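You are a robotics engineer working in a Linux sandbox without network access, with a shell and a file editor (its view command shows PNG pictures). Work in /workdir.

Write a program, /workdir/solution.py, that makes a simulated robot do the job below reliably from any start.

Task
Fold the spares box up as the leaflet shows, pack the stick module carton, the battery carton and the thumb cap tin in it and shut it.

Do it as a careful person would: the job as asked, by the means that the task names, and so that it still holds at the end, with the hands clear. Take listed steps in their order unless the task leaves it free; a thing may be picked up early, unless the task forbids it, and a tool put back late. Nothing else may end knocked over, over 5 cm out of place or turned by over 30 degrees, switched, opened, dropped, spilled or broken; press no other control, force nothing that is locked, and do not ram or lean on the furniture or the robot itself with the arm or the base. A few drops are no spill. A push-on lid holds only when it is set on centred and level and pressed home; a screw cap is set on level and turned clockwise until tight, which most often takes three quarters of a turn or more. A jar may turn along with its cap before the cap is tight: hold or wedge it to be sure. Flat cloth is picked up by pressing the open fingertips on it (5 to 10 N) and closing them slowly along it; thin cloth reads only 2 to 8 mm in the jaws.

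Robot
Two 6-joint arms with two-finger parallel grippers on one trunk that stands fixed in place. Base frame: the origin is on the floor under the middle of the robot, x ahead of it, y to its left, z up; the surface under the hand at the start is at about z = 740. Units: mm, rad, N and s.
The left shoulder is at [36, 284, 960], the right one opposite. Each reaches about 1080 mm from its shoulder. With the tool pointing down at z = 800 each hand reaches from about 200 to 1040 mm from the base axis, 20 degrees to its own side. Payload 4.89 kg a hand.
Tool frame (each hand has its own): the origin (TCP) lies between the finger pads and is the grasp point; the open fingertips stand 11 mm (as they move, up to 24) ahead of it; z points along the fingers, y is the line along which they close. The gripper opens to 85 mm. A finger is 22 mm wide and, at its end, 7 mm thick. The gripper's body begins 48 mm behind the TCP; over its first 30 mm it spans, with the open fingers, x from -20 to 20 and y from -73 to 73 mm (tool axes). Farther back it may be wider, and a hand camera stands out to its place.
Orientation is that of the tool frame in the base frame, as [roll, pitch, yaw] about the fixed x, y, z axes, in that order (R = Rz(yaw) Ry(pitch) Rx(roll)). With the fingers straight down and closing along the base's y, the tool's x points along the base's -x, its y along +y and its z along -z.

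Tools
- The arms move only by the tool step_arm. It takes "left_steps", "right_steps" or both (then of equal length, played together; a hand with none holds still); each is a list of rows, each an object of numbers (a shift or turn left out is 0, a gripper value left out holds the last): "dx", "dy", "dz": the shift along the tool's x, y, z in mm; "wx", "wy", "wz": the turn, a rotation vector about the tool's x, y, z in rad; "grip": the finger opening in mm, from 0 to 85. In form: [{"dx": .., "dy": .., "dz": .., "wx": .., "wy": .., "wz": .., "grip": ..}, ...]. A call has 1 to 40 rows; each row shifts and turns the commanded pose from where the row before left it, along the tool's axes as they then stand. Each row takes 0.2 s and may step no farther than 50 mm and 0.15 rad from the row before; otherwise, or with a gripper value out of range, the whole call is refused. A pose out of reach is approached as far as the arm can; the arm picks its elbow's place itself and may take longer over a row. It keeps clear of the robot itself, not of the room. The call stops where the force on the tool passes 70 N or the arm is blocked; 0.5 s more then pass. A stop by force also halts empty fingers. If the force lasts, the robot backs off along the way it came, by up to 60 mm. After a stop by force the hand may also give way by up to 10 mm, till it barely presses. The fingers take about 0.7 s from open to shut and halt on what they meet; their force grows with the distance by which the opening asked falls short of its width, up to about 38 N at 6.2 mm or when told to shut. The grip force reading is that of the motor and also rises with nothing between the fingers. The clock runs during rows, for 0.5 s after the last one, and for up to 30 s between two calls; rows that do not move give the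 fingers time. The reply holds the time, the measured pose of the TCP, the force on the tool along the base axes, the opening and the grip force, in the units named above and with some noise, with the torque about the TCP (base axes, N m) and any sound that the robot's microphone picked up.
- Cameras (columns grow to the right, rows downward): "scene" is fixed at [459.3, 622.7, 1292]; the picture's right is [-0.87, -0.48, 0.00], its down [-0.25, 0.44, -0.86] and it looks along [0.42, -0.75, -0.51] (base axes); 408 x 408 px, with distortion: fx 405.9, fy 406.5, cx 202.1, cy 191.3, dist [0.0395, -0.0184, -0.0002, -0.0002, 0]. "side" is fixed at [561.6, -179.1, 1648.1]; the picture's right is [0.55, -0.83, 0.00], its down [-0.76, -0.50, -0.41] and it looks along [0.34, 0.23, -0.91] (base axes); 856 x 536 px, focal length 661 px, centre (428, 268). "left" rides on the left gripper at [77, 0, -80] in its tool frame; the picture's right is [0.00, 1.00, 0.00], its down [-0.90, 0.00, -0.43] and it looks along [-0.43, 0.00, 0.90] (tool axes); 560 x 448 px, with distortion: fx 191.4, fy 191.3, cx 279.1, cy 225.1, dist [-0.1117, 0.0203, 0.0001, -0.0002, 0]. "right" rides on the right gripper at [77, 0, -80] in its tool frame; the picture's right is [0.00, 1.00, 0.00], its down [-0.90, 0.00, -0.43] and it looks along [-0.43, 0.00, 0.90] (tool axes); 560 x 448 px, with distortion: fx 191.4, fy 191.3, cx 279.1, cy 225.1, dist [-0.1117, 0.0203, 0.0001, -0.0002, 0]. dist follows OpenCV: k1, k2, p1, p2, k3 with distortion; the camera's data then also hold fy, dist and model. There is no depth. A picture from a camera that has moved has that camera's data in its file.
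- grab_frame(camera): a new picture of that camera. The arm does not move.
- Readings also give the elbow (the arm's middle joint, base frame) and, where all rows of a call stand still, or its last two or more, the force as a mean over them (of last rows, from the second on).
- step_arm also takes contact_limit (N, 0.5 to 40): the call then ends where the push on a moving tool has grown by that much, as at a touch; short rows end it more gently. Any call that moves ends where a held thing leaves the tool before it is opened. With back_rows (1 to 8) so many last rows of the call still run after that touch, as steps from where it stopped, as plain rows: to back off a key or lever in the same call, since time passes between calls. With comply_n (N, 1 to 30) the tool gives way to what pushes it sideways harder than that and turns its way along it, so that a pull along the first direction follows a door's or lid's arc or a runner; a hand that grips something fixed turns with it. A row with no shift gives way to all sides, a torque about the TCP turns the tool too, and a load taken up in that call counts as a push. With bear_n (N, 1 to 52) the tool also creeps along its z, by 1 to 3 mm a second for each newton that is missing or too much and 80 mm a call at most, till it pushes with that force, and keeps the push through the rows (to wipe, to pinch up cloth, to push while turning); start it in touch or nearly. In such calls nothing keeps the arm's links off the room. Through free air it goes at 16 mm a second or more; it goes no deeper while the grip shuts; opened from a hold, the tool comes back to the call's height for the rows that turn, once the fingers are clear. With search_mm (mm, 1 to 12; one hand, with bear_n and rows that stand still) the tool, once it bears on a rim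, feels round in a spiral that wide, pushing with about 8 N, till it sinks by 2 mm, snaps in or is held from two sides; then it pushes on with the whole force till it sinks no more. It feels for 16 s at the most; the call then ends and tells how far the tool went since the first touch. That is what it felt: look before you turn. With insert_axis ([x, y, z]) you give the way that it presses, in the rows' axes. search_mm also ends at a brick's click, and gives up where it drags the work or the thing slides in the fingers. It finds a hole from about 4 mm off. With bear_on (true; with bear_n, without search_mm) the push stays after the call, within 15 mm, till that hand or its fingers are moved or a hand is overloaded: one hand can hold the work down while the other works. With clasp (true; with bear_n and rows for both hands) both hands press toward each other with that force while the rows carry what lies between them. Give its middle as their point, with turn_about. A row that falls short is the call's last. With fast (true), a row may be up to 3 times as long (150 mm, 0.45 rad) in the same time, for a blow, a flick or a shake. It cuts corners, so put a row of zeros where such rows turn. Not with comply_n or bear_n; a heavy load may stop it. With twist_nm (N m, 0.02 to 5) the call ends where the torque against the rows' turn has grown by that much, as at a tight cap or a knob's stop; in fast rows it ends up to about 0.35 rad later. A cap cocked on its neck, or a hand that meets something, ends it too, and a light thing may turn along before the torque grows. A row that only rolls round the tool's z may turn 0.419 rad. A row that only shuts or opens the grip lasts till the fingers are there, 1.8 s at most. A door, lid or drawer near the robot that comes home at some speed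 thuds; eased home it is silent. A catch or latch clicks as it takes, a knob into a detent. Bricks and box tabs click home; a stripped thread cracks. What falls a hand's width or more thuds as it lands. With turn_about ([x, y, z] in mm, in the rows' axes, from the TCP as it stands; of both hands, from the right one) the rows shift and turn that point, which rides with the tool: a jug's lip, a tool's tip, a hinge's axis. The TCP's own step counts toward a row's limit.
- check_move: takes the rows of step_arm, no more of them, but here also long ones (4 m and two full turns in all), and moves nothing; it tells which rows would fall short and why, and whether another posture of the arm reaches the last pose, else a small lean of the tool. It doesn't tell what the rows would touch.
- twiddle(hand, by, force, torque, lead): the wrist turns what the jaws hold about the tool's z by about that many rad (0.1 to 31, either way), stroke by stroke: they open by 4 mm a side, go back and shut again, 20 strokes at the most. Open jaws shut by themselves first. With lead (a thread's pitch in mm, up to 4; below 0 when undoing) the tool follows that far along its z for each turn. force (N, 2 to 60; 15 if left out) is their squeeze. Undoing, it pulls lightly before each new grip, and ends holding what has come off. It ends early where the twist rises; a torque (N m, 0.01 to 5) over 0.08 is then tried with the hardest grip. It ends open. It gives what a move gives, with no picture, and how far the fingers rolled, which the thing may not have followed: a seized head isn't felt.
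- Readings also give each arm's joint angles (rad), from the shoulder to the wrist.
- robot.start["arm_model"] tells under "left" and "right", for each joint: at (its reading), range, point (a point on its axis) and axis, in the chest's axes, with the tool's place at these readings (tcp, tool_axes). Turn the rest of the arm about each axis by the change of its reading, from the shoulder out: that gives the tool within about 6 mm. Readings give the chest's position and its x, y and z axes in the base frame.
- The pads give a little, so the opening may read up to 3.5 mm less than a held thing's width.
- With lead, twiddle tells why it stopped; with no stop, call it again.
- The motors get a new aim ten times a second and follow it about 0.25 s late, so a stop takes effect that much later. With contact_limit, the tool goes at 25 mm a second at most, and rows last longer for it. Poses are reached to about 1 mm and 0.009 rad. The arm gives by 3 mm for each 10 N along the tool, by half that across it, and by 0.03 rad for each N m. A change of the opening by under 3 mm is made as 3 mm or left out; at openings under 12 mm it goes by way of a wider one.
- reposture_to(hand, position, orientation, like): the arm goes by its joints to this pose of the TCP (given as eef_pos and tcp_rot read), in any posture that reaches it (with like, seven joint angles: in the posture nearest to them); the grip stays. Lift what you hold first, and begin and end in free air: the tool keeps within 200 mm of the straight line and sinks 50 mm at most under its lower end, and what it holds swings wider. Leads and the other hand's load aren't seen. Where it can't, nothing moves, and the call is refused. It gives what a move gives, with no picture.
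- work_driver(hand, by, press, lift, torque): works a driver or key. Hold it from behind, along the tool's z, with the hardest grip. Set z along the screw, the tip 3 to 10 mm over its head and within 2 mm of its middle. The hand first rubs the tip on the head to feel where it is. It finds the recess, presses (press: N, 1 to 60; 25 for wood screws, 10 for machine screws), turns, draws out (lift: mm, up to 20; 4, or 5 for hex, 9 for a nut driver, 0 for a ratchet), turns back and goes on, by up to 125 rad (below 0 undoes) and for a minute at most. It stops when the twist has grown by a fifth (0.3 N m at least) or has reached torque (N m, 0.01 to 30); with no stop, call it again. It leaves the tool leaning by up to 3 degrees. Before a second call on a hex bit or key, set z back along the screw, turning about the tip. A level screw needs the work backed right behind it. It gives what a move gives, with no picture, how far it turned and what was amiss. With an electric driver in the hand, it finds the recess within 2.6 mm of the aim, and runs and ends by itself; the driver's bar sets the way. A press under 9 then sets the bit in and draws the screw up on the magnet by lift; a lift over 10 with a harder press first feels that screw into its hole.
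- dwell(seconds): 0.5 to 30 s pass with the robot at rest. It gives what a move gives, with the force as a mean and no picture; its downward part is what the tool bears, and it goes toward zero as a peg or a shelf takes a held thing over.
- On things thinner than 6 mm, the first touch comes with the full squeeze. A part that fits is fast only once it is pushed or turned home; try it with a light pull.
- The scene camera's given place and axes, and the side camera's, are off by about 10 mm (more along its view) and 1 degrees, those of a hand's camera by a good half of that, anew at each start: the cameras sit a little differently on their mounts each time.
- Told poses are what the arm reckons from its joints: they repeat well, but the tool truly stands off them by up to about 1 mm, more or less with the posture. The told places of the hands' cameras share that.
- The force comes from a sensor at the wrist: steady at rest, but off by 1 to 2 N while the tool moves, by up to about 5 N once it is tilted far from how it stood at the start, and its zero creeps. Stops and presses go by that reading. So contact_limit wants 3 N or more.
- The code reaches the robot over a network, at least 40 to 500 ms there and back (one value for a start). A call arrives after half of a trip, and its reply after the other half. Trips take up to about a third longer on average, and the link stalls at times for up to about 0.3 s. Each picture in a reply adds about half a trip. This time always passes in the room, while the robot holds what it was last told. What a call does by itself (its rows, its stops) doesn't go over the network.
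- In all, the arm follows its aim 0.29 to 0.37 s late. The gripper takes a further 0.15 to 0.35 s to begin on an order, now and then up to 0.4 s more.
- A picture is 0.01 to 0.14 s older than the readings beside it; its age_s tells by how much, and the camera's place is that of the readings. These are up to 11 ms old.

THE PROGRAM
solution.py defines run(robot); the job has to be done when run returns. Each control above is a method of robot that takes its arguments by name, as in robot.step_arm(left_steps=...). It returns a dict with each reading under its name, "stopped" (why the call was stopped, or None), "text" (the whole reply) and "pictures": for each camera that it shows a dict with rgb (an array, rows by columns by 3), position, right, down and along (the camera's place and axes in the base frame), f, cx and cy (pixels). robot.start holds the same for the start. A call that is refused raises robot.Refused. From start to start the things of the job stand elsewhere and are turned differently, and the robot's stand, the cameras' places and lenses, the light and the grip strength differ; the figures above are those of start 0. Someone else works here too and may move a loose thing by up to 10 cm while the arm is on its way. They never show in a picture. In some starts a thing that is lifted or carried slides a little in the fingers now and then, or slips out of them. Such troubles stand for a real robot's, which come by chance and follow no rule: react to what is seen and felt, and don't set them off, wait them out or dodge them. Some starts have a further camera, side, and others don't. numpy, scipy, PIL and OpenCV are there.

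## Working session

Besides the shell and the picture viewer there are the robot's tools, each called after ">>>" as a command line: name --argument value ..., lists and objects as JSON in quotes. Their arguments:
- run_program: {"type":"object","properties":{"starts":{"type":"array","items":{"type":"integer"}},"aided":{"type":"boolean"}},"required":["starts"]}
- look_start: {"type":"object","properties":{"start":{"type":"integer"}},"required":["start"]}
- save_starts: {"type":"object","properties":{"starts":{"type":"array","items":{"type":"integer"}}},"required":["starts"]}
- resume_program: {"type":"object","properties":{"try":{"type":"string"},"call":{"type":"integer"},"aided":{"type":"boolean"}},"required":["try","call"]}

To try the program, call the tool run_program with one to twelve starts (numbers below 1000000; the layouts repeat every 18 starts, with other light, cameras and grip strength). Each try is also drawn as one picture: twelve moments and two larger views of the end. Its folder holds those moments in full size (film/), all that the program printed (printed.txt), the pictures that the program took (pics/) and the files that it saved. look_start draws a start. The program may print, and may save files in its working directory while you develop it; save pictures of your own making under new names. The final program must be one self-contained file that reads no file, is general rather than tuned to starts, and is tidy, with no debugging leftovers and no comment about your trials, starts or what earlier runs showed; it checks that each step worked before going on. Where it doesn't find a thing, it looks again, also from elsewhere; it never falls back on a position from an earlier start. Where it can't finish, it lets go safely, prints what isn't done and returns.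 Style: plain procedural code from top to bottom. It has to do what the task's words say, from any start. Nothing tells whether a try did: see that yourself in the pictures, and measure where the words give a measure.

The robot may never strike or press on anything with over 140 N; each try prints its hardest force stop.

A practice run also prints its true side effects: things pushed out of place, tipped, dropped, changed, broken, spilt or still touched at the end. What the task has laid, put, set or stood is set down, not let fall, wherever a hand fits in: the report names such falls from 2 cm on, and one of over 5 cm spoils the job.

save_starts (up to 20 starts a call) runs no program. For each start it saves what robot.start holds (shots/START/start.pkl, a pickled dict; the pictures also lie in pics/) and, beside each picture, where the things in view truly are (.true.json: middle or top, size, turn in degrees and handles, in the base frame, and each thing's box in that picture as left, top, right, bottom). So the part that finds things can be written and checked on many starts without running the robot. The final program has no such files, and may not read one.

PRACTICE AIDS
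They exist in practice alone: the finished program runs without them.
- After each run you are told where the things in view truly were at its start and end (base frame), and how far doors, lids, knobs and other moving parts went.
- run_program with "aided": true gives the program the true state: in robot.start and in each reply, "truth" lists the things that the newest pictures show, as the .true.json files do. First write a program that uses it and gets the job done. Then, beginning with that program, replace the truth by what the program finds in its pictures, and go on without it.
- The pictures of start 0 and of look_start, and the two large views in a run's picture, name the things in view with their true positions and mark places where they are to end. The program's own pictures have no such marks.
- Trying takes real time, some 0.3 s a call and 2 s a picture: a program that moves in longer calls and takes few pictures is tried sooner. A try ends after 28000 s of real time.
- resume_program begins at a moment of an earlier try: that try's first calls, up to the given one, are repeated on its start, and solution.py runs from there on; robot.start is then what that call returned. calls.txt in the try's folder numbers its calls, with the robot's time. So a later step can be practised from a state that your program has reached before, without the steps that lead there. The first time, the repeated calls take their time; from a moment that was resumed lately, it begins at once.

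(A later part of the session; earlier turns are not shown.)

```bash
cd /workdir && ls && cat src/a_head.py && cat src/b_move.py
```

```text
L
L2
L3
__pycache__
arms.py
base.py
dev.py
e1.py
e2.py
e3.py
kin.py
mk
mont.py
p1.py
p2.py
p3.py
p4.py
p4_ok.py
pics
r.py
runs
shots
solution.py
src
start0
t.py
v
"""Folds the spares box, packs the two cartons and the tin in it and shuts it.

Box frame: the origin lies on the table under the middle of the box's floor, u points
to the lid, v to the left of u and z up. A side or a hand is +1 (left) or -1 (right).
Lengths are in mm, angles in degrees and forces in N.
"""
import re
from types import SimpleNamespace

import cv2
import numpy as np
from scipy.optimize import least_squares
from scipy.spatial.transform import Rotation

HAND = {1: "left", -1: "right"}
BOTH = (1, -1)
DOWN = np.diag([-1.0, 1.0, -1.0])

# The die-cut: hinges and edges as distances from the middle of the floor.
CARD = 2.5
SIDE_HINGE, SIDE_WIDTH = 86.4, 43.5
EAR_HINGE = 58.2
FRONT_HINGE, FRONT_HEIGHT, TOP_WIDTH, INNER_HEIGHT = -61.7, 42.9, 6.9, 41.5
BACK_HINGE, BACK_HEIGHT, LID_LENGTH = 61.8, 43.2, 112.3
WING_HINGE, WING_WIDTH = 81.7, 34.3
TUCK_HINGE, TUCK_LENGTH = 217.3, 34.7
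RIM = 45.4

# What is known at present: readings, aims of the hands, table, box pose and fold angles.
S = SimpleNamespace()


def sin(deg):
    return np.sin(np.radians(deg))


def cos(deg):
    return np.cos(np.radians(deg))


def ray(deg):
    return np.array([cos(deg), sin(deg)])


def rot(axis, deg):
    return Rotation.from_euler(axis, deg, degrees=True).as_matrix()


def wrap(deg, period=360):
    return (deg + period / 2) % period - period / 2


def box_axes():
    return rot("z", S.box[2])


def to_base(points):
    return np.r_[S.box[:2], S.table] + np.asarray(points, float) @ box_axes().T


def to_box(points):
    return (np.asarray(points, float) - np.r_[S.box[:2], S.table]) @ box_axes()


# ---------------------------------------------------------------- moving

def call(name, **args):
    reply = getattr(S.robot, name)(**args)
    if "left_eef_pos" in reply:
        S.now = reply
    return reply


def measured(s):
    angles = S.now[HAND[s] + "_tcp_rot"]
    return np.array(S.now[HAND[s] + "_eef_pos"], float), Rotation.from_euler("xyz", angles).as_matrix()


def opening(s):
    return S.now[HAND[s] + "_width"]


def force(s):
    """The force on the tool, in the box's axes."""
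    return np.array(S.now[HAND[s] + "_ft_force"]) @ box_axes()


def reach(width):
    """How far the fingertips stand ahead of the TCP at this opening."""
    return np.sqrt(57.15 ** 2 - (width / 2 - 5.7) ** 2) - 33.5


def fingertip(width=0, x=0, pad=0, up=0):
    """A tool point at the fingertips: x across them, on the +y or -y pad, so far up it."""
    return np.array([x, pad * width / 2, reach(width) - up])


def aim(place, axes, grip=None, point=fingertip()):
    """The waypoint that brings a tool point to a place; place and axes are the box's."""
    axes = box_axes() @ axes
    return to_base(place) - axes @ point, axes, grip


def where(s, point=fingertip()):
    position, axes = measured(s)
    return to_box(position + axes @ point)


def sideways(s):
    """Fingers down, closing along u, with the camera on the hand's own side."""
    return rot("z", -90 * s) @ DOWN


def backwards(lean):
    """Fingers down, closing along v, with the camera and the wrist toward +u."""
    return rot("y", lean) @ rot("z", 180) @ DOWN


def leaning(toward, deg):
    """The turn that moves the wrist of an upright tool toward a level direction."""
    return Rotation.from_rotvec(np.radians(deg) * np.array([-toward[1], toward[0], 0.0])).as_matrix()


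def plan_rows(paths, speed, turn):
    """Rows for the hands' waypoints, played together, and the waypoint that each row heads for."""
    at = {s: S.aim[s] for s in paths}
    rows, heading = {s: [] for s in paths}, []
    for i in range(max(len(path) for path in paths.values())):
        goal = {s: path[min(i, len(path) - 1)] for s, path in paths.items()}
        spin = {s: Rotation.from_matrix(at[s][1].T @ goal[s][1]).as_rotvec() for s in paths}
        seconds = max(max(np.linalg.norm(goal[s][0] - at[s][0]) / speed, np.linalg.norm(spin[s]) / turn)
                      for s in paths)
        count = max(1, int(np.ceil(seconds / 0.2)))
        heading += [i] * count
        for s in paths:
            position, axes = at[s]
            for _ in range(count):
                step = np.r_[(goal[s][0] - position) @ axes, spin[s]] / count
                row = dict(zip(("dx", "dy", "dz", "wx", "wy", "wz"), step.tolist()))
                if goal[s][2] is not None:
                    row["grip"] = float(goal[s][2])
                rows[s].append(row)
                axes = axes @ Rotation.from_rotvec(spin[s] / count).as_matrix()
            at[s] = goal[s][:2]
    return rows, heading


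def move(paths, speed=150, turn=0.6, settle=False, **options):
    """Takes the hands through their waypoints and tells how that ended.

    It returns "done", "touched" (with contact_limit) or "lost" (a carried thing is gone).
    With settle, the next move starts from where the hands are found to be.
    """
    rows, heading = plan_rows(paths, speed, turn)
    for first in range(0, len(heading), 40):
        steps = {HAND[s] + "_steps": rows[s][first:first + 40] for s in paths}
        reply = call("step_arm", **steps, **options)
        if not reply["stopped"]:
            continue
        S.aim = {s: measured(s) for s in BOTH}
        if "as much as was asked" in reply["stopped"]:
            return "touched"
        if "left the tool" not in reply["stopped"]:
            raise RuntimeError("a hand was stopped: " + reply["stopped"])
        if S.carried:
            return "lost"
        row = re.search(r"stopped in row (\d+)", reply["text"])
        done = heading[min(first + int(row.group(1)) - 1, len(heading) - 1)] if row else -1
        return move({s: path[min(done, len(path) - 1):] for s, path in paths.items()},
                    speed, turn, settle, **options)
    for s, path in paths.items():
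        S.aim[s] = measured(s) if settle else path[-1][:2]
    return "done"


def go(s, path, **options):
    return move({s: path}, **options)


def shifted(s, step, grip=None):
    position, axes = S.aim[s]
    return position + box_axes() @ np.array(step, float), axes, grip


def wait(s, rows=3, grip=None, **options):
    return go(s, [shifted(s, (0, 0, 0), grip)] * rows, **options)


def raised(s, height, grip=None):
    """The waypoint straight above the hand, with the TCP at least this far over the table."""
    return shifted(s, (0, 0, max(0, S.table + height - S.aim[s][0][2])), grip)


def bear_down(s, newtons):
    """Presses down from just above a surface and keeps the push until the hand moves on."""
    way = np.array([-0.2, 0, -0.98]) @ S.aim[s][1]
    wait(s, 6, bear_n=newtons, bear_on=True, insert_axis=way.tolist(), settle=True)


def lift_off(s, by=35):
    go(s, [shifted(s, (0, 0, by))] * 3, settle=True)


def step_aside(s, height=95):
    """Lifts the hand over the box's walls and takes it out to its own side."""
    above, axes, _ = raised(s, height)
    beside = above.copy()
    beside[1] = S.box[1] + s * max(s * (above[1] - S.box[1]), 160)
    go(s, [(above, axes, None), (beside, axes, None)])


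def push(s, way, newtons, zero, first, most):
    """Pushes along a way in short steps until the force at rest is reached; returns that force."""
    way, step, gone = np.array(way, float), first, 0
    while True:
        go(s, [shifted(s, way * step)] * 2, speed=20)
        gone += step
        felt = (zero - force(s)) @ way
        if felt > 0.8 * newtons or gone >= most:
            return felt
        step = float(np.clip((newtons - felt) / 2.4, 0.5, 4))
```

```bash
cd /workdir && cat src/d_fold.py && cat src/dev_truth.py && cat src/dev_cheat.py && cat mk L L2 L3
```

```text
# ---------------------------------------------------------------- folding

def look_from(s, u=0, grip=None):
    """Takes a hand over its own side of the box and measures the box around u."""
    go(s, [raised(s, 110), aim((u + 55, 75 * s, 125), DOWN, grip)] + [aim((u + 55, 75 * s, 125), DOWN)] * 2)
    measure_box(s)


def box_is_at(place, within=5):
    return np.abs(place[:2] - S.box[:2]).max() < within and abs(wrap(place[2] - S.box[2])) < 2


def drag_blank(place):
    """Slides the flat blank to a place under two fingertips."""
    for _ in range(7):
        if box_is_at(place):
            return
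        spot = {s: np.array([20.0, 108 * s, 0]) for s in BOTH}
        move({s: [raised(s, 60), aim(spot[s] + (0, 0, 60), DOWN, 0), aim(spot[s] + (0, 0, 5), DOWN, 0)]
              for s in BOTH})
        move({s: [aim(spot[s] + (-1, 0, -3), DOWN, 0)] for s in BOTH}, speed=25)
        paths = {}
        for s in BOTH:
            gap = np.r_[place[:2], S.table] + rot("z", place[2]) @ spot[s] - to_base(spot[s])
            gap *= 1.08 + 2.5 / max(np.linalg.norm(gap), 2.5)
            paths[s] = [(S.aim[s][0] + gap, rot("z", wrap(place[2] - S.box[2])) @ S.aim[s][1], 0)]
        move(paths, speed=30, turn=0.25)
        S.box = np.array(place, float)
        move({s: [raised(s, 50), aim((55, 130 * s, 125), DOWN, 0)] for s in BOTH})
        find_box()
    raise RuntimeError("the blank could not be slid to the table's edge")


def hold_down(s, u, v):
    """Pins a flat panel to the table with the closed fingers."""
    axes, edge = rot("x", -15 * s) @ sideways(s), fingertip(x=11)
    go(s, [raised(s, 95), aim((u, v, 75), axes, 0, edge), aim((u, v, 6), axes, 0, edge)])
    bear_down(s, 35)


def let_go_of_panel(holder):
    step_aside(-holder)
    lift_off(holder)
    step_aside(holder)


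def on_flap(flap, out, z, width, lean, up=0):
    """The waypoint with the outer finger's pad at a distance out from a flap's hinge."""
    place = np.r_[flap.hinge + flap.outward * out, z]
    return aim(place, leaning(flap.outward, lean) @ flap.axes, width, fingertip(width, pad=flap.pad, up=up))


def lift_flap(s, flap):
    """Feels for the edge of a flat flap and levers it up to 45 degrees.

    Returns the felt offset of the hinge and the felt height of the table.
    """
    def at(out, z):
        return on_flap(flap, out, z, 85, 3)

    length, pad = flap.length, fingertip(85, pad=flap.pad)
    go(s, [raised(s, 80), at(length + 6, 50)])
    for _ in range(5):
        go(s, [at(length + 6, 12)] + [at(length + 6, 3)] * 3, settle=True)
        zero = force(s)
        push(s, (0, 0, -1), 4, zero, 4, 10)
        z = where(s, pad)[2]
        go(s, [at(length + 6, z - 1.2)])
        felt = push(s, np.r_[-flap.outward, 0], 13, zero, 9, 17)
        if felt < 9:
            go(s, [shifted(s, (0, 0, 8))])
            continue
        edge = (where(s, pad)[:2] - flap.hinge) @ flap.outward
        aimed = (to_box(S.aim[s][0] + S.aim[s][1] @ pad)[:2] - flap.hinge) @ flap.outward
        offset, z = edge + 1.6 - length, z - 0.4
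        radius = aimed - offset
        go(s, [at(offset + radius * cos(a), z + radius * sin(a))
               for a in (3, 6, 10, 14, 18, 23, 28, 33, 39, 45, 45)], speed=25)
        if np.linalg.norm(force(s) - zero) > 5:
            go(s, [at(offset + (length + 4) * cos(45), z + (length + 4) * sin(45)),
                   at(offset + length + 6, z + 25)], speed=60)
            return offset, z
        go(s, [at(length + 6, z + length * sin(45))])
    return 0, 0


def flap_edge(flap, angle, radius):
    """Where a flap's outer face lies at this angle and radius: out from the hinge, and height."""
    return radius * ray(angle) + CARD / 2 * (ray(angle - 90) + (0, 1))


def stand_flap(s, flap, angle, width, lean):
    """Pushes a flap from its present angle to upright with the pad, and returns the felt offsets."""
    offsets = np.array(lift_flap(s, flap) if angle < 14 else (0, 0))

    def at(place):
        return on_flap(flap, *(offsets + place), width, lean, 9)

    start = max(12, flap_edge(flap, angle - 8, flap.length)[1])
    clear = flap.length + 10
    over = [raised(s, 80), at((clear, 60))] if angle >= 14 else []
    go(s, over + [at((clear, start + 4))] * 2 + [at((clear - 2, start))], speed=60)
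    go(s, [at(flap_edge(flap, a, flap.length) - (lead, 0))
           for a, lead in ((16, 1), (24, 2.5), (32, 3), (40, 3), (50, 2), (62, 1), (75, 0), (87, 0))
           if a > angle - 10], speed=40)
    return offsets


def overfold(s, flap, angle, top):
    """Folds a flap far past upright, so that it springs back to about upright."""
    offsets = stand_flap(s, flap, angle, 30, 15)

    def at(place):
        return on_flap(flap, *(offsets + place), 30, 15, 9)

    def face(a):
        return at(flap_edge(flap, a, flap.length - 9))

    go(s, [at(flap_edge(flap, 90, flap.length))] + [face(a) for a in np.linspace(105, top, 5)], speed=40)
    call("dwell", seconds=4)
    go(s, [face(top - 20), face(top - 45), face(top - 70),
           at((18, flap.length - 5)), at((18, flap.length + 25))], speed=80)


def crease_pair(name, u, hinge, length, top, least):
    """Overfolds the left and the right one of a pair of flaps, each held down by the other hand."""
    for s in BOTH:
        flap = SimpleNamespace(hinge=np.array([u, s * hinge]), outward=np.array([0.0, s]),
                               length=length, axes=DOWN, pad=s)
        hold_down(-s, u * 0.93 + 5, -s * (hinge - 26.5))
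        look_from(s, u * 0.8)
        for attempt in range(4):
            if S.fold[name, s] >= least:
                break
            if attempt == 3:
                raise RuntimeError(f"the {HAND[s]} {name} does not stand")
            overfold(s, flap, S.fold[name, s], top + attempt)
            S.fold[name, s] = 0.56 * top
            look_from(s, u * 0.8)
        let_go_of_panel(-s)


def fold_ear(s, end):
    """Swings an ear in and squeezes it toward its side wall; it springs back to square."""
    def at(beyond, inside, z=14, width=42):
        place = (end * (EAR_HINGE + beyond), s * (SIDE_HINGE - inside), z)
        return aim(place, DOWN, width, fingertip(width, pad=-s))

    go(s, [raised(s, 95), at(34, -34, 70), at(34, -34)])
    go(s, [at(34, 5), at(28, 20), at(16, 28), at(-5, 29), at(-30, 28)], speed=50)
    go(s, [at(-36, 27, width=32), at(-39, 25.75, width=27)], speed=25)
    call("dwell", seconds=4)
    go(s, [at(-39, 33)] * 3, speed=30)
    go(s, [at(-25, 32), at(0, 32), at(18, 30), at(18, 30, 70)], speed=60)


def fold_ears():
    for s in BOTH:
        hold_down(-s, 5, -s * 55)
        look_from(s)
        for name, end in (("front ear", -1), ("back ear", 1)):
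            for attempt in range(4):
                if S.fold[name, s] >= 80:
                    break
                if attempt == 3:
                    raise RuntimeError(f"the {HAND[s]} {name} does not stay in")
                fold_ear(s, end)
                S.fold[name, s] = 88
                look_from(s)
        if s == 1:
            let_go_of_panel(-s)


def brace(s):
    """Pins the floor with one finger while the other holds the side wall upright."""
    axes, pad = backwards(20), fingertip(76, x=11, pad=-s)
    go(s, [raised(s, 110), aim((30, 140 * s, 110), sideways(s), 76), aim((25, 103 * s, 75), axes, 76, pad)])
    go(s, [aim((25, 103 * s, 8), axes, 76, pad), aim((25, s * (SIDE_HINGE + CARD / 2), 8), axes, 76, pad)],
       speed=60)
    bear_down(s, 50)


def front_ray(angle):
    return ray(180 - angle)


def roll_front(s):
    """Raises the overhanging front panel from below and rolls it over the ears into the tray."""
    hinge = np.array([FRONT_HINGE, CARD / 2])

    def at(place, lean, x, up=0):
        axes = rot("x", -s * np.interp(lean, [0, 30], [18, 0])) @ rot("y", -lean) @ DOWN
        return aim((place[0], 22 * s, place[1]), axes, 0, (x, 7 * s, reach(0) - up))

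    def on_inner(wall, roll, lean, radius):
        corner = hinge + front_ray(wall) * FRONT_HEIGHT + front_ray(wall + min(0.7 * roll, 90)) * TOP_WIDTH
        slant = max(180 - wall - roll - lean, 0)
        lift = CARD / 2 + min(22 * cos(slant), INNER_HEIGHT - radius) * sin(slant) / cos(slant)
        return at(corner + front_ray(wall + roll) * radius + front_ray(wall + roll - 90) * lift, lean, 11)

    go(s, [raised(s, 110, 0), aim((-120, 150 * s, 90), DOWN, 0), at((-172, 70), 35, -11, 14)]
       + [at((-168, 0), 35, -11, 14)] * 3, settle=True)
    go(s, [at(hinge + front_ray(a) * r, 35, -11, 14)
           for a, r in ((0, 92), (5, 90), (15, 89), (30, 88), (45, 87), (60, 86))]
       + [at(hinge + front_ray(78) * 78, 38, -11), on_inner(84, 16, 45, 21), on_inner(89, 26, 50, 28),
          on_inner(90, 45, 52, 32)], speed=50)
    zero = force(s)
    for stage in (((62, 42), (80, 28)), ((95, 14), (110, 4)), ((125, 0), (140, -2)), ((155, -4), (170, -5))):
        go(s, [on_inner(90, roll, lean, 30) for roll, lean in stage for _ in range(2)], speed=25)
        if np.linalg.norm(force(s) - zero) > 30:
            break
    else:
        call("dwell", seconds=3)
    go(s, [shifted(s, (8, 0, 0))], speed=30)
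    lift_off(s, 60)


def pinch_front(s):
    """Closes the rolled front wall between the fingers, with the tabs over their slots."""
    def at(wall, radius, lean, width, gap=0):
        place = (FRONT_HINGE, CARD / 2) + front_ray(wall) * radius + front_ray(wall - 90) * (CARD / 2 + gap)
        return aim((place[0], 45 * s, place[1]), rot("y", -lean) @ sideways(s), width, fingertip(width, pad=-s))

    go(s, [raised(s, 110, 66), aim((-130, 90 * s, 110), sideways(s), 66), at(50, 75, 40, 66, 7),
           at(50, 16, 40, 66, 7)])
    go(s, [at(60, 14, 40, 66), at(75, 14, 40, 64), at(86, 14, 40, 58)], speed=40)
    go(s, [at(wall, 13, lean, width) for wall, lean, width
           in ((88, 36, 44), (88, 28, 37), (88, 20, 29), (90, 12, 22), (90, 6, 16), (90, 0, 12))
           for _ in range(6)], speed=40)
    go(s, [aim((-58.4, 45 * s, 11), sideways(s), 0, fingertip(9))] * 5)
    return 7 < opening(s) < 11.5


def slide_box(s, place):
    """Slides the box, which this hand pinches, to a place."""
    position, axes = S.aim[s]
    arm, path = to_box(position), []
    change = np.r_[place[:2] - S.box[:2], wrap(place[2] - S.box[2])]
    for part in np.linspace(0, 1, 2 + int(abs(change[2]) / 15))[1:]:
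        x, y, yaw = S.box + part * change
        path.append((np.r_[x, y, S.table] + rot("z", yaw) @ arm, rot("z", part * change[2]) @ axes, None))
    go(s, path + path[-1:] * 2, speed=60, turn=0.4)
    S.box = S.box + change


def press_tabs_home(s):
    """Presses the wall top until the tabs click in, while the other hand lets go of the wall."""
    axes, edge = rot("x", -15 * s) @ sideways(s), fingertip(x=11)
    go(s, [raised(s, 110, 0), aim((-57, 52 * s, 85), axes, 0, edge), aim((-57, 52 * s, 52), axes, 0, edge)])
    bear_down(s, 30)
    wait(-s, 5, 30)
    bear_down(s, 46)
    call("dwell", seconds=2)
    home = where(s, edge)[2] < RIM + 1.2
    lift_off(-s, 60)
    lift_off(s, 30)
    step_aside(-s, 110)
    step_aside(s, 110)
    return home


def lock_front(work):
    """Rolls the front wall over the ears and clicks its tabs into the floor."""
    for attempt in range(3):
        if attempt:
            hold_down(1, 5, 55)
            look_from(-1)
        brace(-1)
        lift_off(1)
        step_aside(1)
        if S.fold["front", 0] < 25:
            roll_front(1)
        pinched = pinch_front(1)
        if not pinched:
            wait(1, 5, 66)
            go(1, [shifted(1, (-25, 0, 10)), shifted(1, (-45, 0, 70))], speed=60)
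            step_aside(1, 110)
        lift_off(-1, 60)
        step_aside(-1)
        if pinched:
            slide_box(1, work + (52, 0, 0))
            pinched = press_tabs_home(-1)
        S.fold.update(LOCKED if pinched else ROLLED)
        look_from(-1)
        if pinched and S.fold["front", 0] > 80:
            return
        carry_box(-1, work)
    raise RuntimeError("the front wall's tabs are not locked")


def grip_side(s):
    """Pinches the top of a side wall."""
    place = np.array([-15, SIDE_HINGE * s, 29])
    go(s, [raised(s, 110, 24), aim(place + (0, 0, 50), DOWN, 24), aim(place, DOWN, 24)])
    wait(s, 4, 0)


def free_side(s):
    wait(s, 3, 24)
    go(s, [raised(s, 110)])


def carry_box(s, place):
    """Slides the tray to a place by a side wall."""
    for _ in range(4):
        grip_side(s)
        slide_box(s, place)
        free_side(s)
        look_at_tray(s)
        if box_is_at(place, 8):
            return
    raise RuntimeError("the box could not be slid to its place")


def look_at_tray(s):
    go(s, [raised(s, 110)] + [aim((20, 60 * s, 135), DOWN)] * 3)
    measure_box(s)


def on_lid(back, lid, radius, above=CARD / 2):
    """The place (u, z) on the lid's outer face at these fold angles."""
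    return (BACK_HINGE, CARD / 2) + BACK_HEIGHT * ray(back) + radius * ray(back + lid) + above * ray(back + lid - 90)


def raise_back():
    """Creases the lid flap, pinches it and swings the lid and the back wall up by it.

    The flap is folded no farther than square: its spring is what holds the lid shut.
    """
    flap = SimpleNamespace(hinge=np.array([TUCK_HINGE, 30]), outward=np.array([1.0, 0]),
                           length=TUCK_LENGTH, axes=sideways(1), pad=1)

    def at(angle, width, back_off=0, ahead=0):
        lean = 0.85 * angle
        place = on_lid(angle, 0, LID_LENGTH + 0.15 * min(angle, 10), 0) + (18 + back_off) * ray(lean + 90)
        axes = rot("y", -lean) @ rot("x", -min(angle / 2, 10)) @ sideways(1)
        return aim((place[0] + ahead, 30, place[1]), axes, width, fingertip(width))

    for _ in range(3):
        hold_down(-1, 135, -50)
        look_from(1, 140)
        stand_flap(1, flap, S.fold["flap", 0], 60, 3)
        go(1, [at(0, 40, ahead=-15), at(0, 20, ahead=-6), at(0, 12, ahead=-2)], speed=25)
        go(1, [at(0, 0)] * 4)
        lift_off(-1)
        step_aside(-1)
        if opening(1) > 1.2:
            grip_side(-1)
            go(1, [at(a, 0) for a in (10, 25, 40, 55, 70, 82, 91, 98)], speed=60)
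            call("dwell", seconds=4)
            go(1, [at(a, 0) for a in (85, 72, 60)], speed=80)
            wait(1, 2, 45)
            go(1, [at(60, 45, 50)])
            S.fold.update({("back", 0): 45, ("flap", 0): 50})
        step_aside(1, 210)
        free_side(-1)
        look_at_tray(-1)
        if S.fold["back", 0] > 30:
            return
    raise RuntimeError("the back wall is not raised")


def shut_lid():
    """Swings the lid down with the left hand while the right one steers its flap in."""
    lean, near = 28, fingertip(x=-11)

    def behind(place):
        return aim((place[0], 0, place[1]), backwards(lean), 0, near)

    def on_top(ajar, radius, back=87, tilt=lean):
        place = on_lid(back, 180 - back - ajar, radius, CARD / 2 + 11 * abs(sin(ajar - tilt)))
        return aim((place[0], 0, place[1]), backwards(tilt), 0)

    def in_front(u, z, tilt=0, point=near):
        return aim((u, 0, z), rot("y", -tilt) @ DOWN, 0, point)

    # The right hand holds the box by the outer edge of the wall top.
    sole = fingertip(x=-4)
    go(-1, [raised(-1, 110, 0), in_front(-90, 85, 30, sole), in_front(-64, RIM + 3.6, 30, sole)])
    go(-1, [in_front(-61.8, RIM - 6.4, 30, sole)] * 3, speed=25)

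    # The left hand swings the back wall upright and the lid over, wings first.
    back, lid = S.fold["back", 0], S.fold["lid", 0]
    start = on_lid(back, lid, 96, 16)
    go(1, [raised(1, 210), behind((start[0] + 25, 190)), behind(start + (15, 35)), behind(start)])
    go(1, [behind(on_lid(a, max(lid, 5), 99)) for a in (48, 62, 75, 88) if a > back], speed=60)
    go(1, [behind(on_lid(89, a, r)) for a, r in ((12, 96), (25, 88), (35, 80), (46, 72)) if a > lid]
       + [on_top(34, 64), on_top(27, 60), on_top(21, 58)], speed=40)
    call("dwell", seconds=3)

    # The right hand pushes the flap's edge in behind the wall and guides it down.
    go(-1, [in_front(-63, RIM + 5.6, 30), in_front(-72, RIM + 4.6, 22), in_front(-80, RIM + 2.1)], speed=40)
    steps = ((-76, 20), (-70, 19), (-64, 20), (-57, 22), (-50, 23), (-50, 23))
    move({1: [on_top(ajar, 58, 86) for _, ajar in steps], -1: [in_front(u, RIM + 2.1) for u, _ in steps]}, speed=15)
    zero = force(1)
    go(1, [on_top(ajar, 55, 86) for ajar in (17, 12, 7, 7)], speed=15)
    entered = (force(1) - zero)[2] < 8
    if entered:
        go(-1, [in_front(-62, RIM + 4.6), in_front(-95, 70, 15)], speed=40)
        go(1, [shifted(1, (0, 0, 20))], speed=30)
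        go(1, [on_top(20, 85, tilt=5)])
        go(1, [on_top(-1.2, 85, tilt=5)] * 2, speed=20)
        call("dwell", seconds=4)
        go(1, [shifted(1, (0, 0, 15))], speed=20)
        S.fold.update(SHUT)
    else:
        go(1, [on_top(24, 58)], speed=20)
        go(-1, [in_front(-80, RIM + 2.1), in_front(-72, RIM + 4.6, 22), in_front(-64, RIM + 3.6, 30, sole),
                in_front(-61.8, RIM - 6.4, 30, sole)], speed=40)
        go(1, [on_top(34, 64), behind(on_lid(85, 46, 80)), behind(on_lid(45, 40, 99))], speed=60)
        S.fold.update({("back", 0): 50, ("lid", 0): 45})
        lift_off(-1, 30)
    go(1, [shifted(1, (50, 0, 40)), aim((190, 0, 170), backwards(10), 0)])


# ---- dev: logging + truth
import pickle, time
np.set_printoptions(suppress=True)
LOG=open('log.txt','w')
def log(*a): LOG.write(' '.join(map(str,a))+'\n'); LOG.flush()
D=SimpleNamespace(T={},seen=[],n=0,recs=[])
KEY={'left side':('side',1),'right side':('side',-1),'left front ear':('front ear',1),'right front ear':('front ear',-1),'left back ear':('back ear',1),'right back ear':('back ear',-1),'front wall':('front',0),'wall top':('top',0),'inner wall':('inner',0),'back wall':('back',0),'lid':('lid',0),'left lid wing':('wing',1),'right lid wing':('wing',-1),'lid flap':('flap',0)}
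SH={'left side':'Ls','right side':'Rs','left front ear':'Lfe','right front ear':'Rfe','left back ear':'Lbe','right back ear':'Rbe','front wall':'fw','wall top':'wt','inner wall':'iw','back wall':'bw','lid':'lid','left lid wing':'Lw','right lid wing':'Rw','lid flap':'tk'}
PIV={'spares box':(0,0),'front wall':(-61.7,0),'back wall':(61.8,0),'left side':(0,86.4),'right side':(0,-86.4)}
def note(r):
    if 'truth' not in r: return
    for t in r['truth']: D.T[t['name'].replace('spares box ','')]=t
    D.seen=[t['name'].replace('spares box ','') for t in r['truth']]
def true_box():
    b=D.T['spares box']; A=[];Q=[]
    for n,p in PIV.items():
        if n in D.seen: A.append(p); Q.append(D.T[n].get('pivot',D.T[n]['centre'])[:2])
    if not A: A=[(0,0)]; Q=[b['centre'][:2]]
    A=np.array(A,float);Q=np.array(Q,float); a=A-A.mean(0); q=Q-Q.mean(0); y0=b['yaw']+90
    y=np.degrees(np.arctan2((a[:,0]*q[:,1]-a[:,1]*q[:,0]).sum(),(a*q).sum())) if len(A)>2 else y0
    y=y0+float(np.clip(wrap(y-y0),-.5,.5))
    return np.r_[Q.mean(0)-rot('z',y)[:2,:2]@A.mean(0),wrap(y)]
def true_fold(): return {KEY[n]:D.T[n]['now'] for n in KEY if n in D.seen}
def state(tag=''):
    o=f"[{D.n}] {tag} t={S.now['t']:.0f}"
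    if D.T:
        o+=f" box={true_box().round(1).tolist()}/{D.T['spares box']['tilt']} "+' '.join(f"{SH[n]}={D.T[n]['now']:.0f}" for n in SH if n in D.seen and abs(D.T[n]['now'])>0.6)
    if hasattr(S,'box'):
        for s in BOTH: o+=f" |{HAND[s][0]} {where(s,np.zeros(3)).round().astype(int).tolist()} F{force(s).round().astype(int).tolist()} w{opening(s):.1f}"
    log(o.replace(', ',','))
_call=call
def call(name,**kw):
    r=_call(name,**kw); D.n+=1; note(r)
    if name=='check_move' or name=='grab_frame': return r
    if r['stopped'] and 'as much as was asked' in r['stopped']: return r
    for l in r['text'].split('\n'):
        if not l.startswith(('t:','left_','right_','chest','left joints allow','right joints allow','stops so far')): log(f'   [{D.n}] >',l[:170])
    return r
def balls(p,R,w):
    e=reach(w); k=64+9*w/85; Q=[]
    for y in (-1,1):
        Q+=[(x,y*(w/2+3),e-z,5) for x in (-7,7) for z in (4,14,24,34)]
        Q+=[(0,y*(w/2+14),e-46,14),(0,y*((w/2+14+k-14)/2),(e-46-58)/2,15),(0,y*(k-13),-60,15),(0,y*(k-25),-78,18),(0,y*22,-62,21)]
    Q+=[(0,0,z,r) for z,r in ((-88,38),(-110,45),(-135,45),(-165,43),(-195,43),(-225,47),(-255,47),(-275,45))]
    Q+=[(82,0,-90,24),(60,0,-108,14)]
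    Q=np.array(Q,float); return p+Q[:,:3]@R.T,Q[:,3]
_plan=plan_rows
def plan_rows(paths,speed,turn):
    rows,heading=_plan(paths,speed,turn); at={s:[S.aim[s][0].copy(),S.aim[s][1].copy(),opening(s)] for s in BOTH}; m=1e9
    for i in range(len(heading)):
        for s in paths:
            r=rows[s][i]; at[s][0]=at[s][0]+at[s][1]@[r['dx'],r['dy'],r['dz']]; at[s][1]=at[s][1]@Rotation.from_rotvec([r['wx'],r['wy'],r['wz']]).as_matrix(); at[s][2]=r.get('grip',at[s][2])
        (P,a),(Q,b)=balls(*at[1]),balls(*at[-1]); m=min(m,(np.linalg.norm(P[:,None]-Q[None],axis=2)-a[:,None]-b[None]).min())
    if m<6: log(f'   [{D.n+1}] ! hand gap',round(m,1))
    return rows,heading
def record(s,pic,tag):
    rec=dict(n=D.n,s=s,tag=tag,pic={k:v for k,v in pic.items()},tool={k:measured(k) for k in BOTH},width={k:opening(k) for k in BOTH},
        prior=(getattr(S,'box',np.zeros(3)).copy(),dict(getattr(S,'fold',{}))))
    if D.T: rec.update(box=true_box(),fold=true_fold(),allfold={KEY[n]:D.T[n]['now'] for n in KEY if n in D.T},T={k:D.T[k] for k in D.T if 'carton' in k or 'tin' in k})
    pickle.dump(rec,open(f'look_{D.n:04d}.pkl','wb'))
def traced(*names):
    for n in names:
        def mk(f,n):
            def w(*a,**k):
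                r=f(*a,**k); state(n+str([x for x in a if isinstance(x,(int,str))])+('' if r is None else '->'+str(r)[:40].replace('\n',' '))); return r
            return w
        if n in globals(): globals()[n]=mk(globals()[n],n)
LOCKED={('front',0):90,('top',0):90,('inner',0):90}
ROLLED={('front',0):52,('top',0):42,('inner',0):65}
SHUT={('back',0):87,('lid',0):93,('flap',0):86}
def measure_box(s):
    pic=call('grab_frame',camera=HAND[s])['pictures'][HAND[s]]; record(s,pic,'m')
    S.box=true_box(); S.fold.update(true_fold())
def find_box():
    for s in BOTH: measure_box(s)
def start(robot):
    S.robot=robot; S.now=robot.start; S.aim={s:measured(s) for s in BOTH}; S.table=740.; S.carried=None; note(robot.start)
    S.fold={k:0. for k in KEY.values()}; S.box=true_box(); S.fold.update(true_fold())
def calib_views():
    move({s:[(np.array([620,S.box[1]+s*270,930.]),DOWN,0)] for s in BOTH})
    for s in BOTH:
        for yaw in (0,-75,75):
            axes=rot('z',yaw)@DOWN; c=to_base((25,0,0))+[0,0,175]-axes@[50,0,0]
            go(s,[(c,axes,0)]*3); measure_box(s)
        go(s,[(np.array([620,S.box[1]+s*270,930.]),DOWN,0)])
traced('measure_box','roll_front','pinch_front','press_tabs_home','brace','slide_box','shut_lid','lift_flap','grip_side')
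def run(robot):
    start(robot); calib_views()
    work=np.array([635,np.clip(S.box[1],-20,70),0.])
    drag_blank(work)
    crease_pair('side',0,SIDE_HINGE,SIDE_WIDTH,152,78)
    fold_ears(); lock_front(work); carry_box(-1,work); step_aside(-1)
    crease_pair('wing',172,WING_HINGE,WING_WIDTH,160,85)
    raise_back(); look_at_tray(-1)
    go(1,[(np.array([740,S.box[1]+280,950.]),sideways(1),0)])
    carry_box(-1,np.array([712,work[1]-10,90.])); shut_lid(); look_at_tray(-1); state('end')
#!/bin/bash
cd /workdir/src; out=""; for f in "$@"; do out="$out $f.py"; done; cat $out > ../solution.py; python3 -m py_compile ../solution.py
#!/bin/bash
cat $(ls -d /workdir/runs/* | tail -1)/log.txt
#!/bin/bash
/workdir/L | sed 's/| r .*//; s/box=//; s/Ls=[0-9]* //; s/Rs=[0-9]* //; s/[LR]fe=[0-9]* //g; s/fw=[0-9]* //;s/iw=[0-9]* //' | cut -c1-300
#!/bin/bash
/workdir/L | sed 's/box=//; s/Ls=[0-9]* //; s/Rs=[0-9]* //; s/[LR]fe=[0-9]* //g; s/[LR]be=[0-9]* //g; s/fw=[0-9]* //;s/iw=[0-9]* //; s/  */ /g' | cut -c1-250
```

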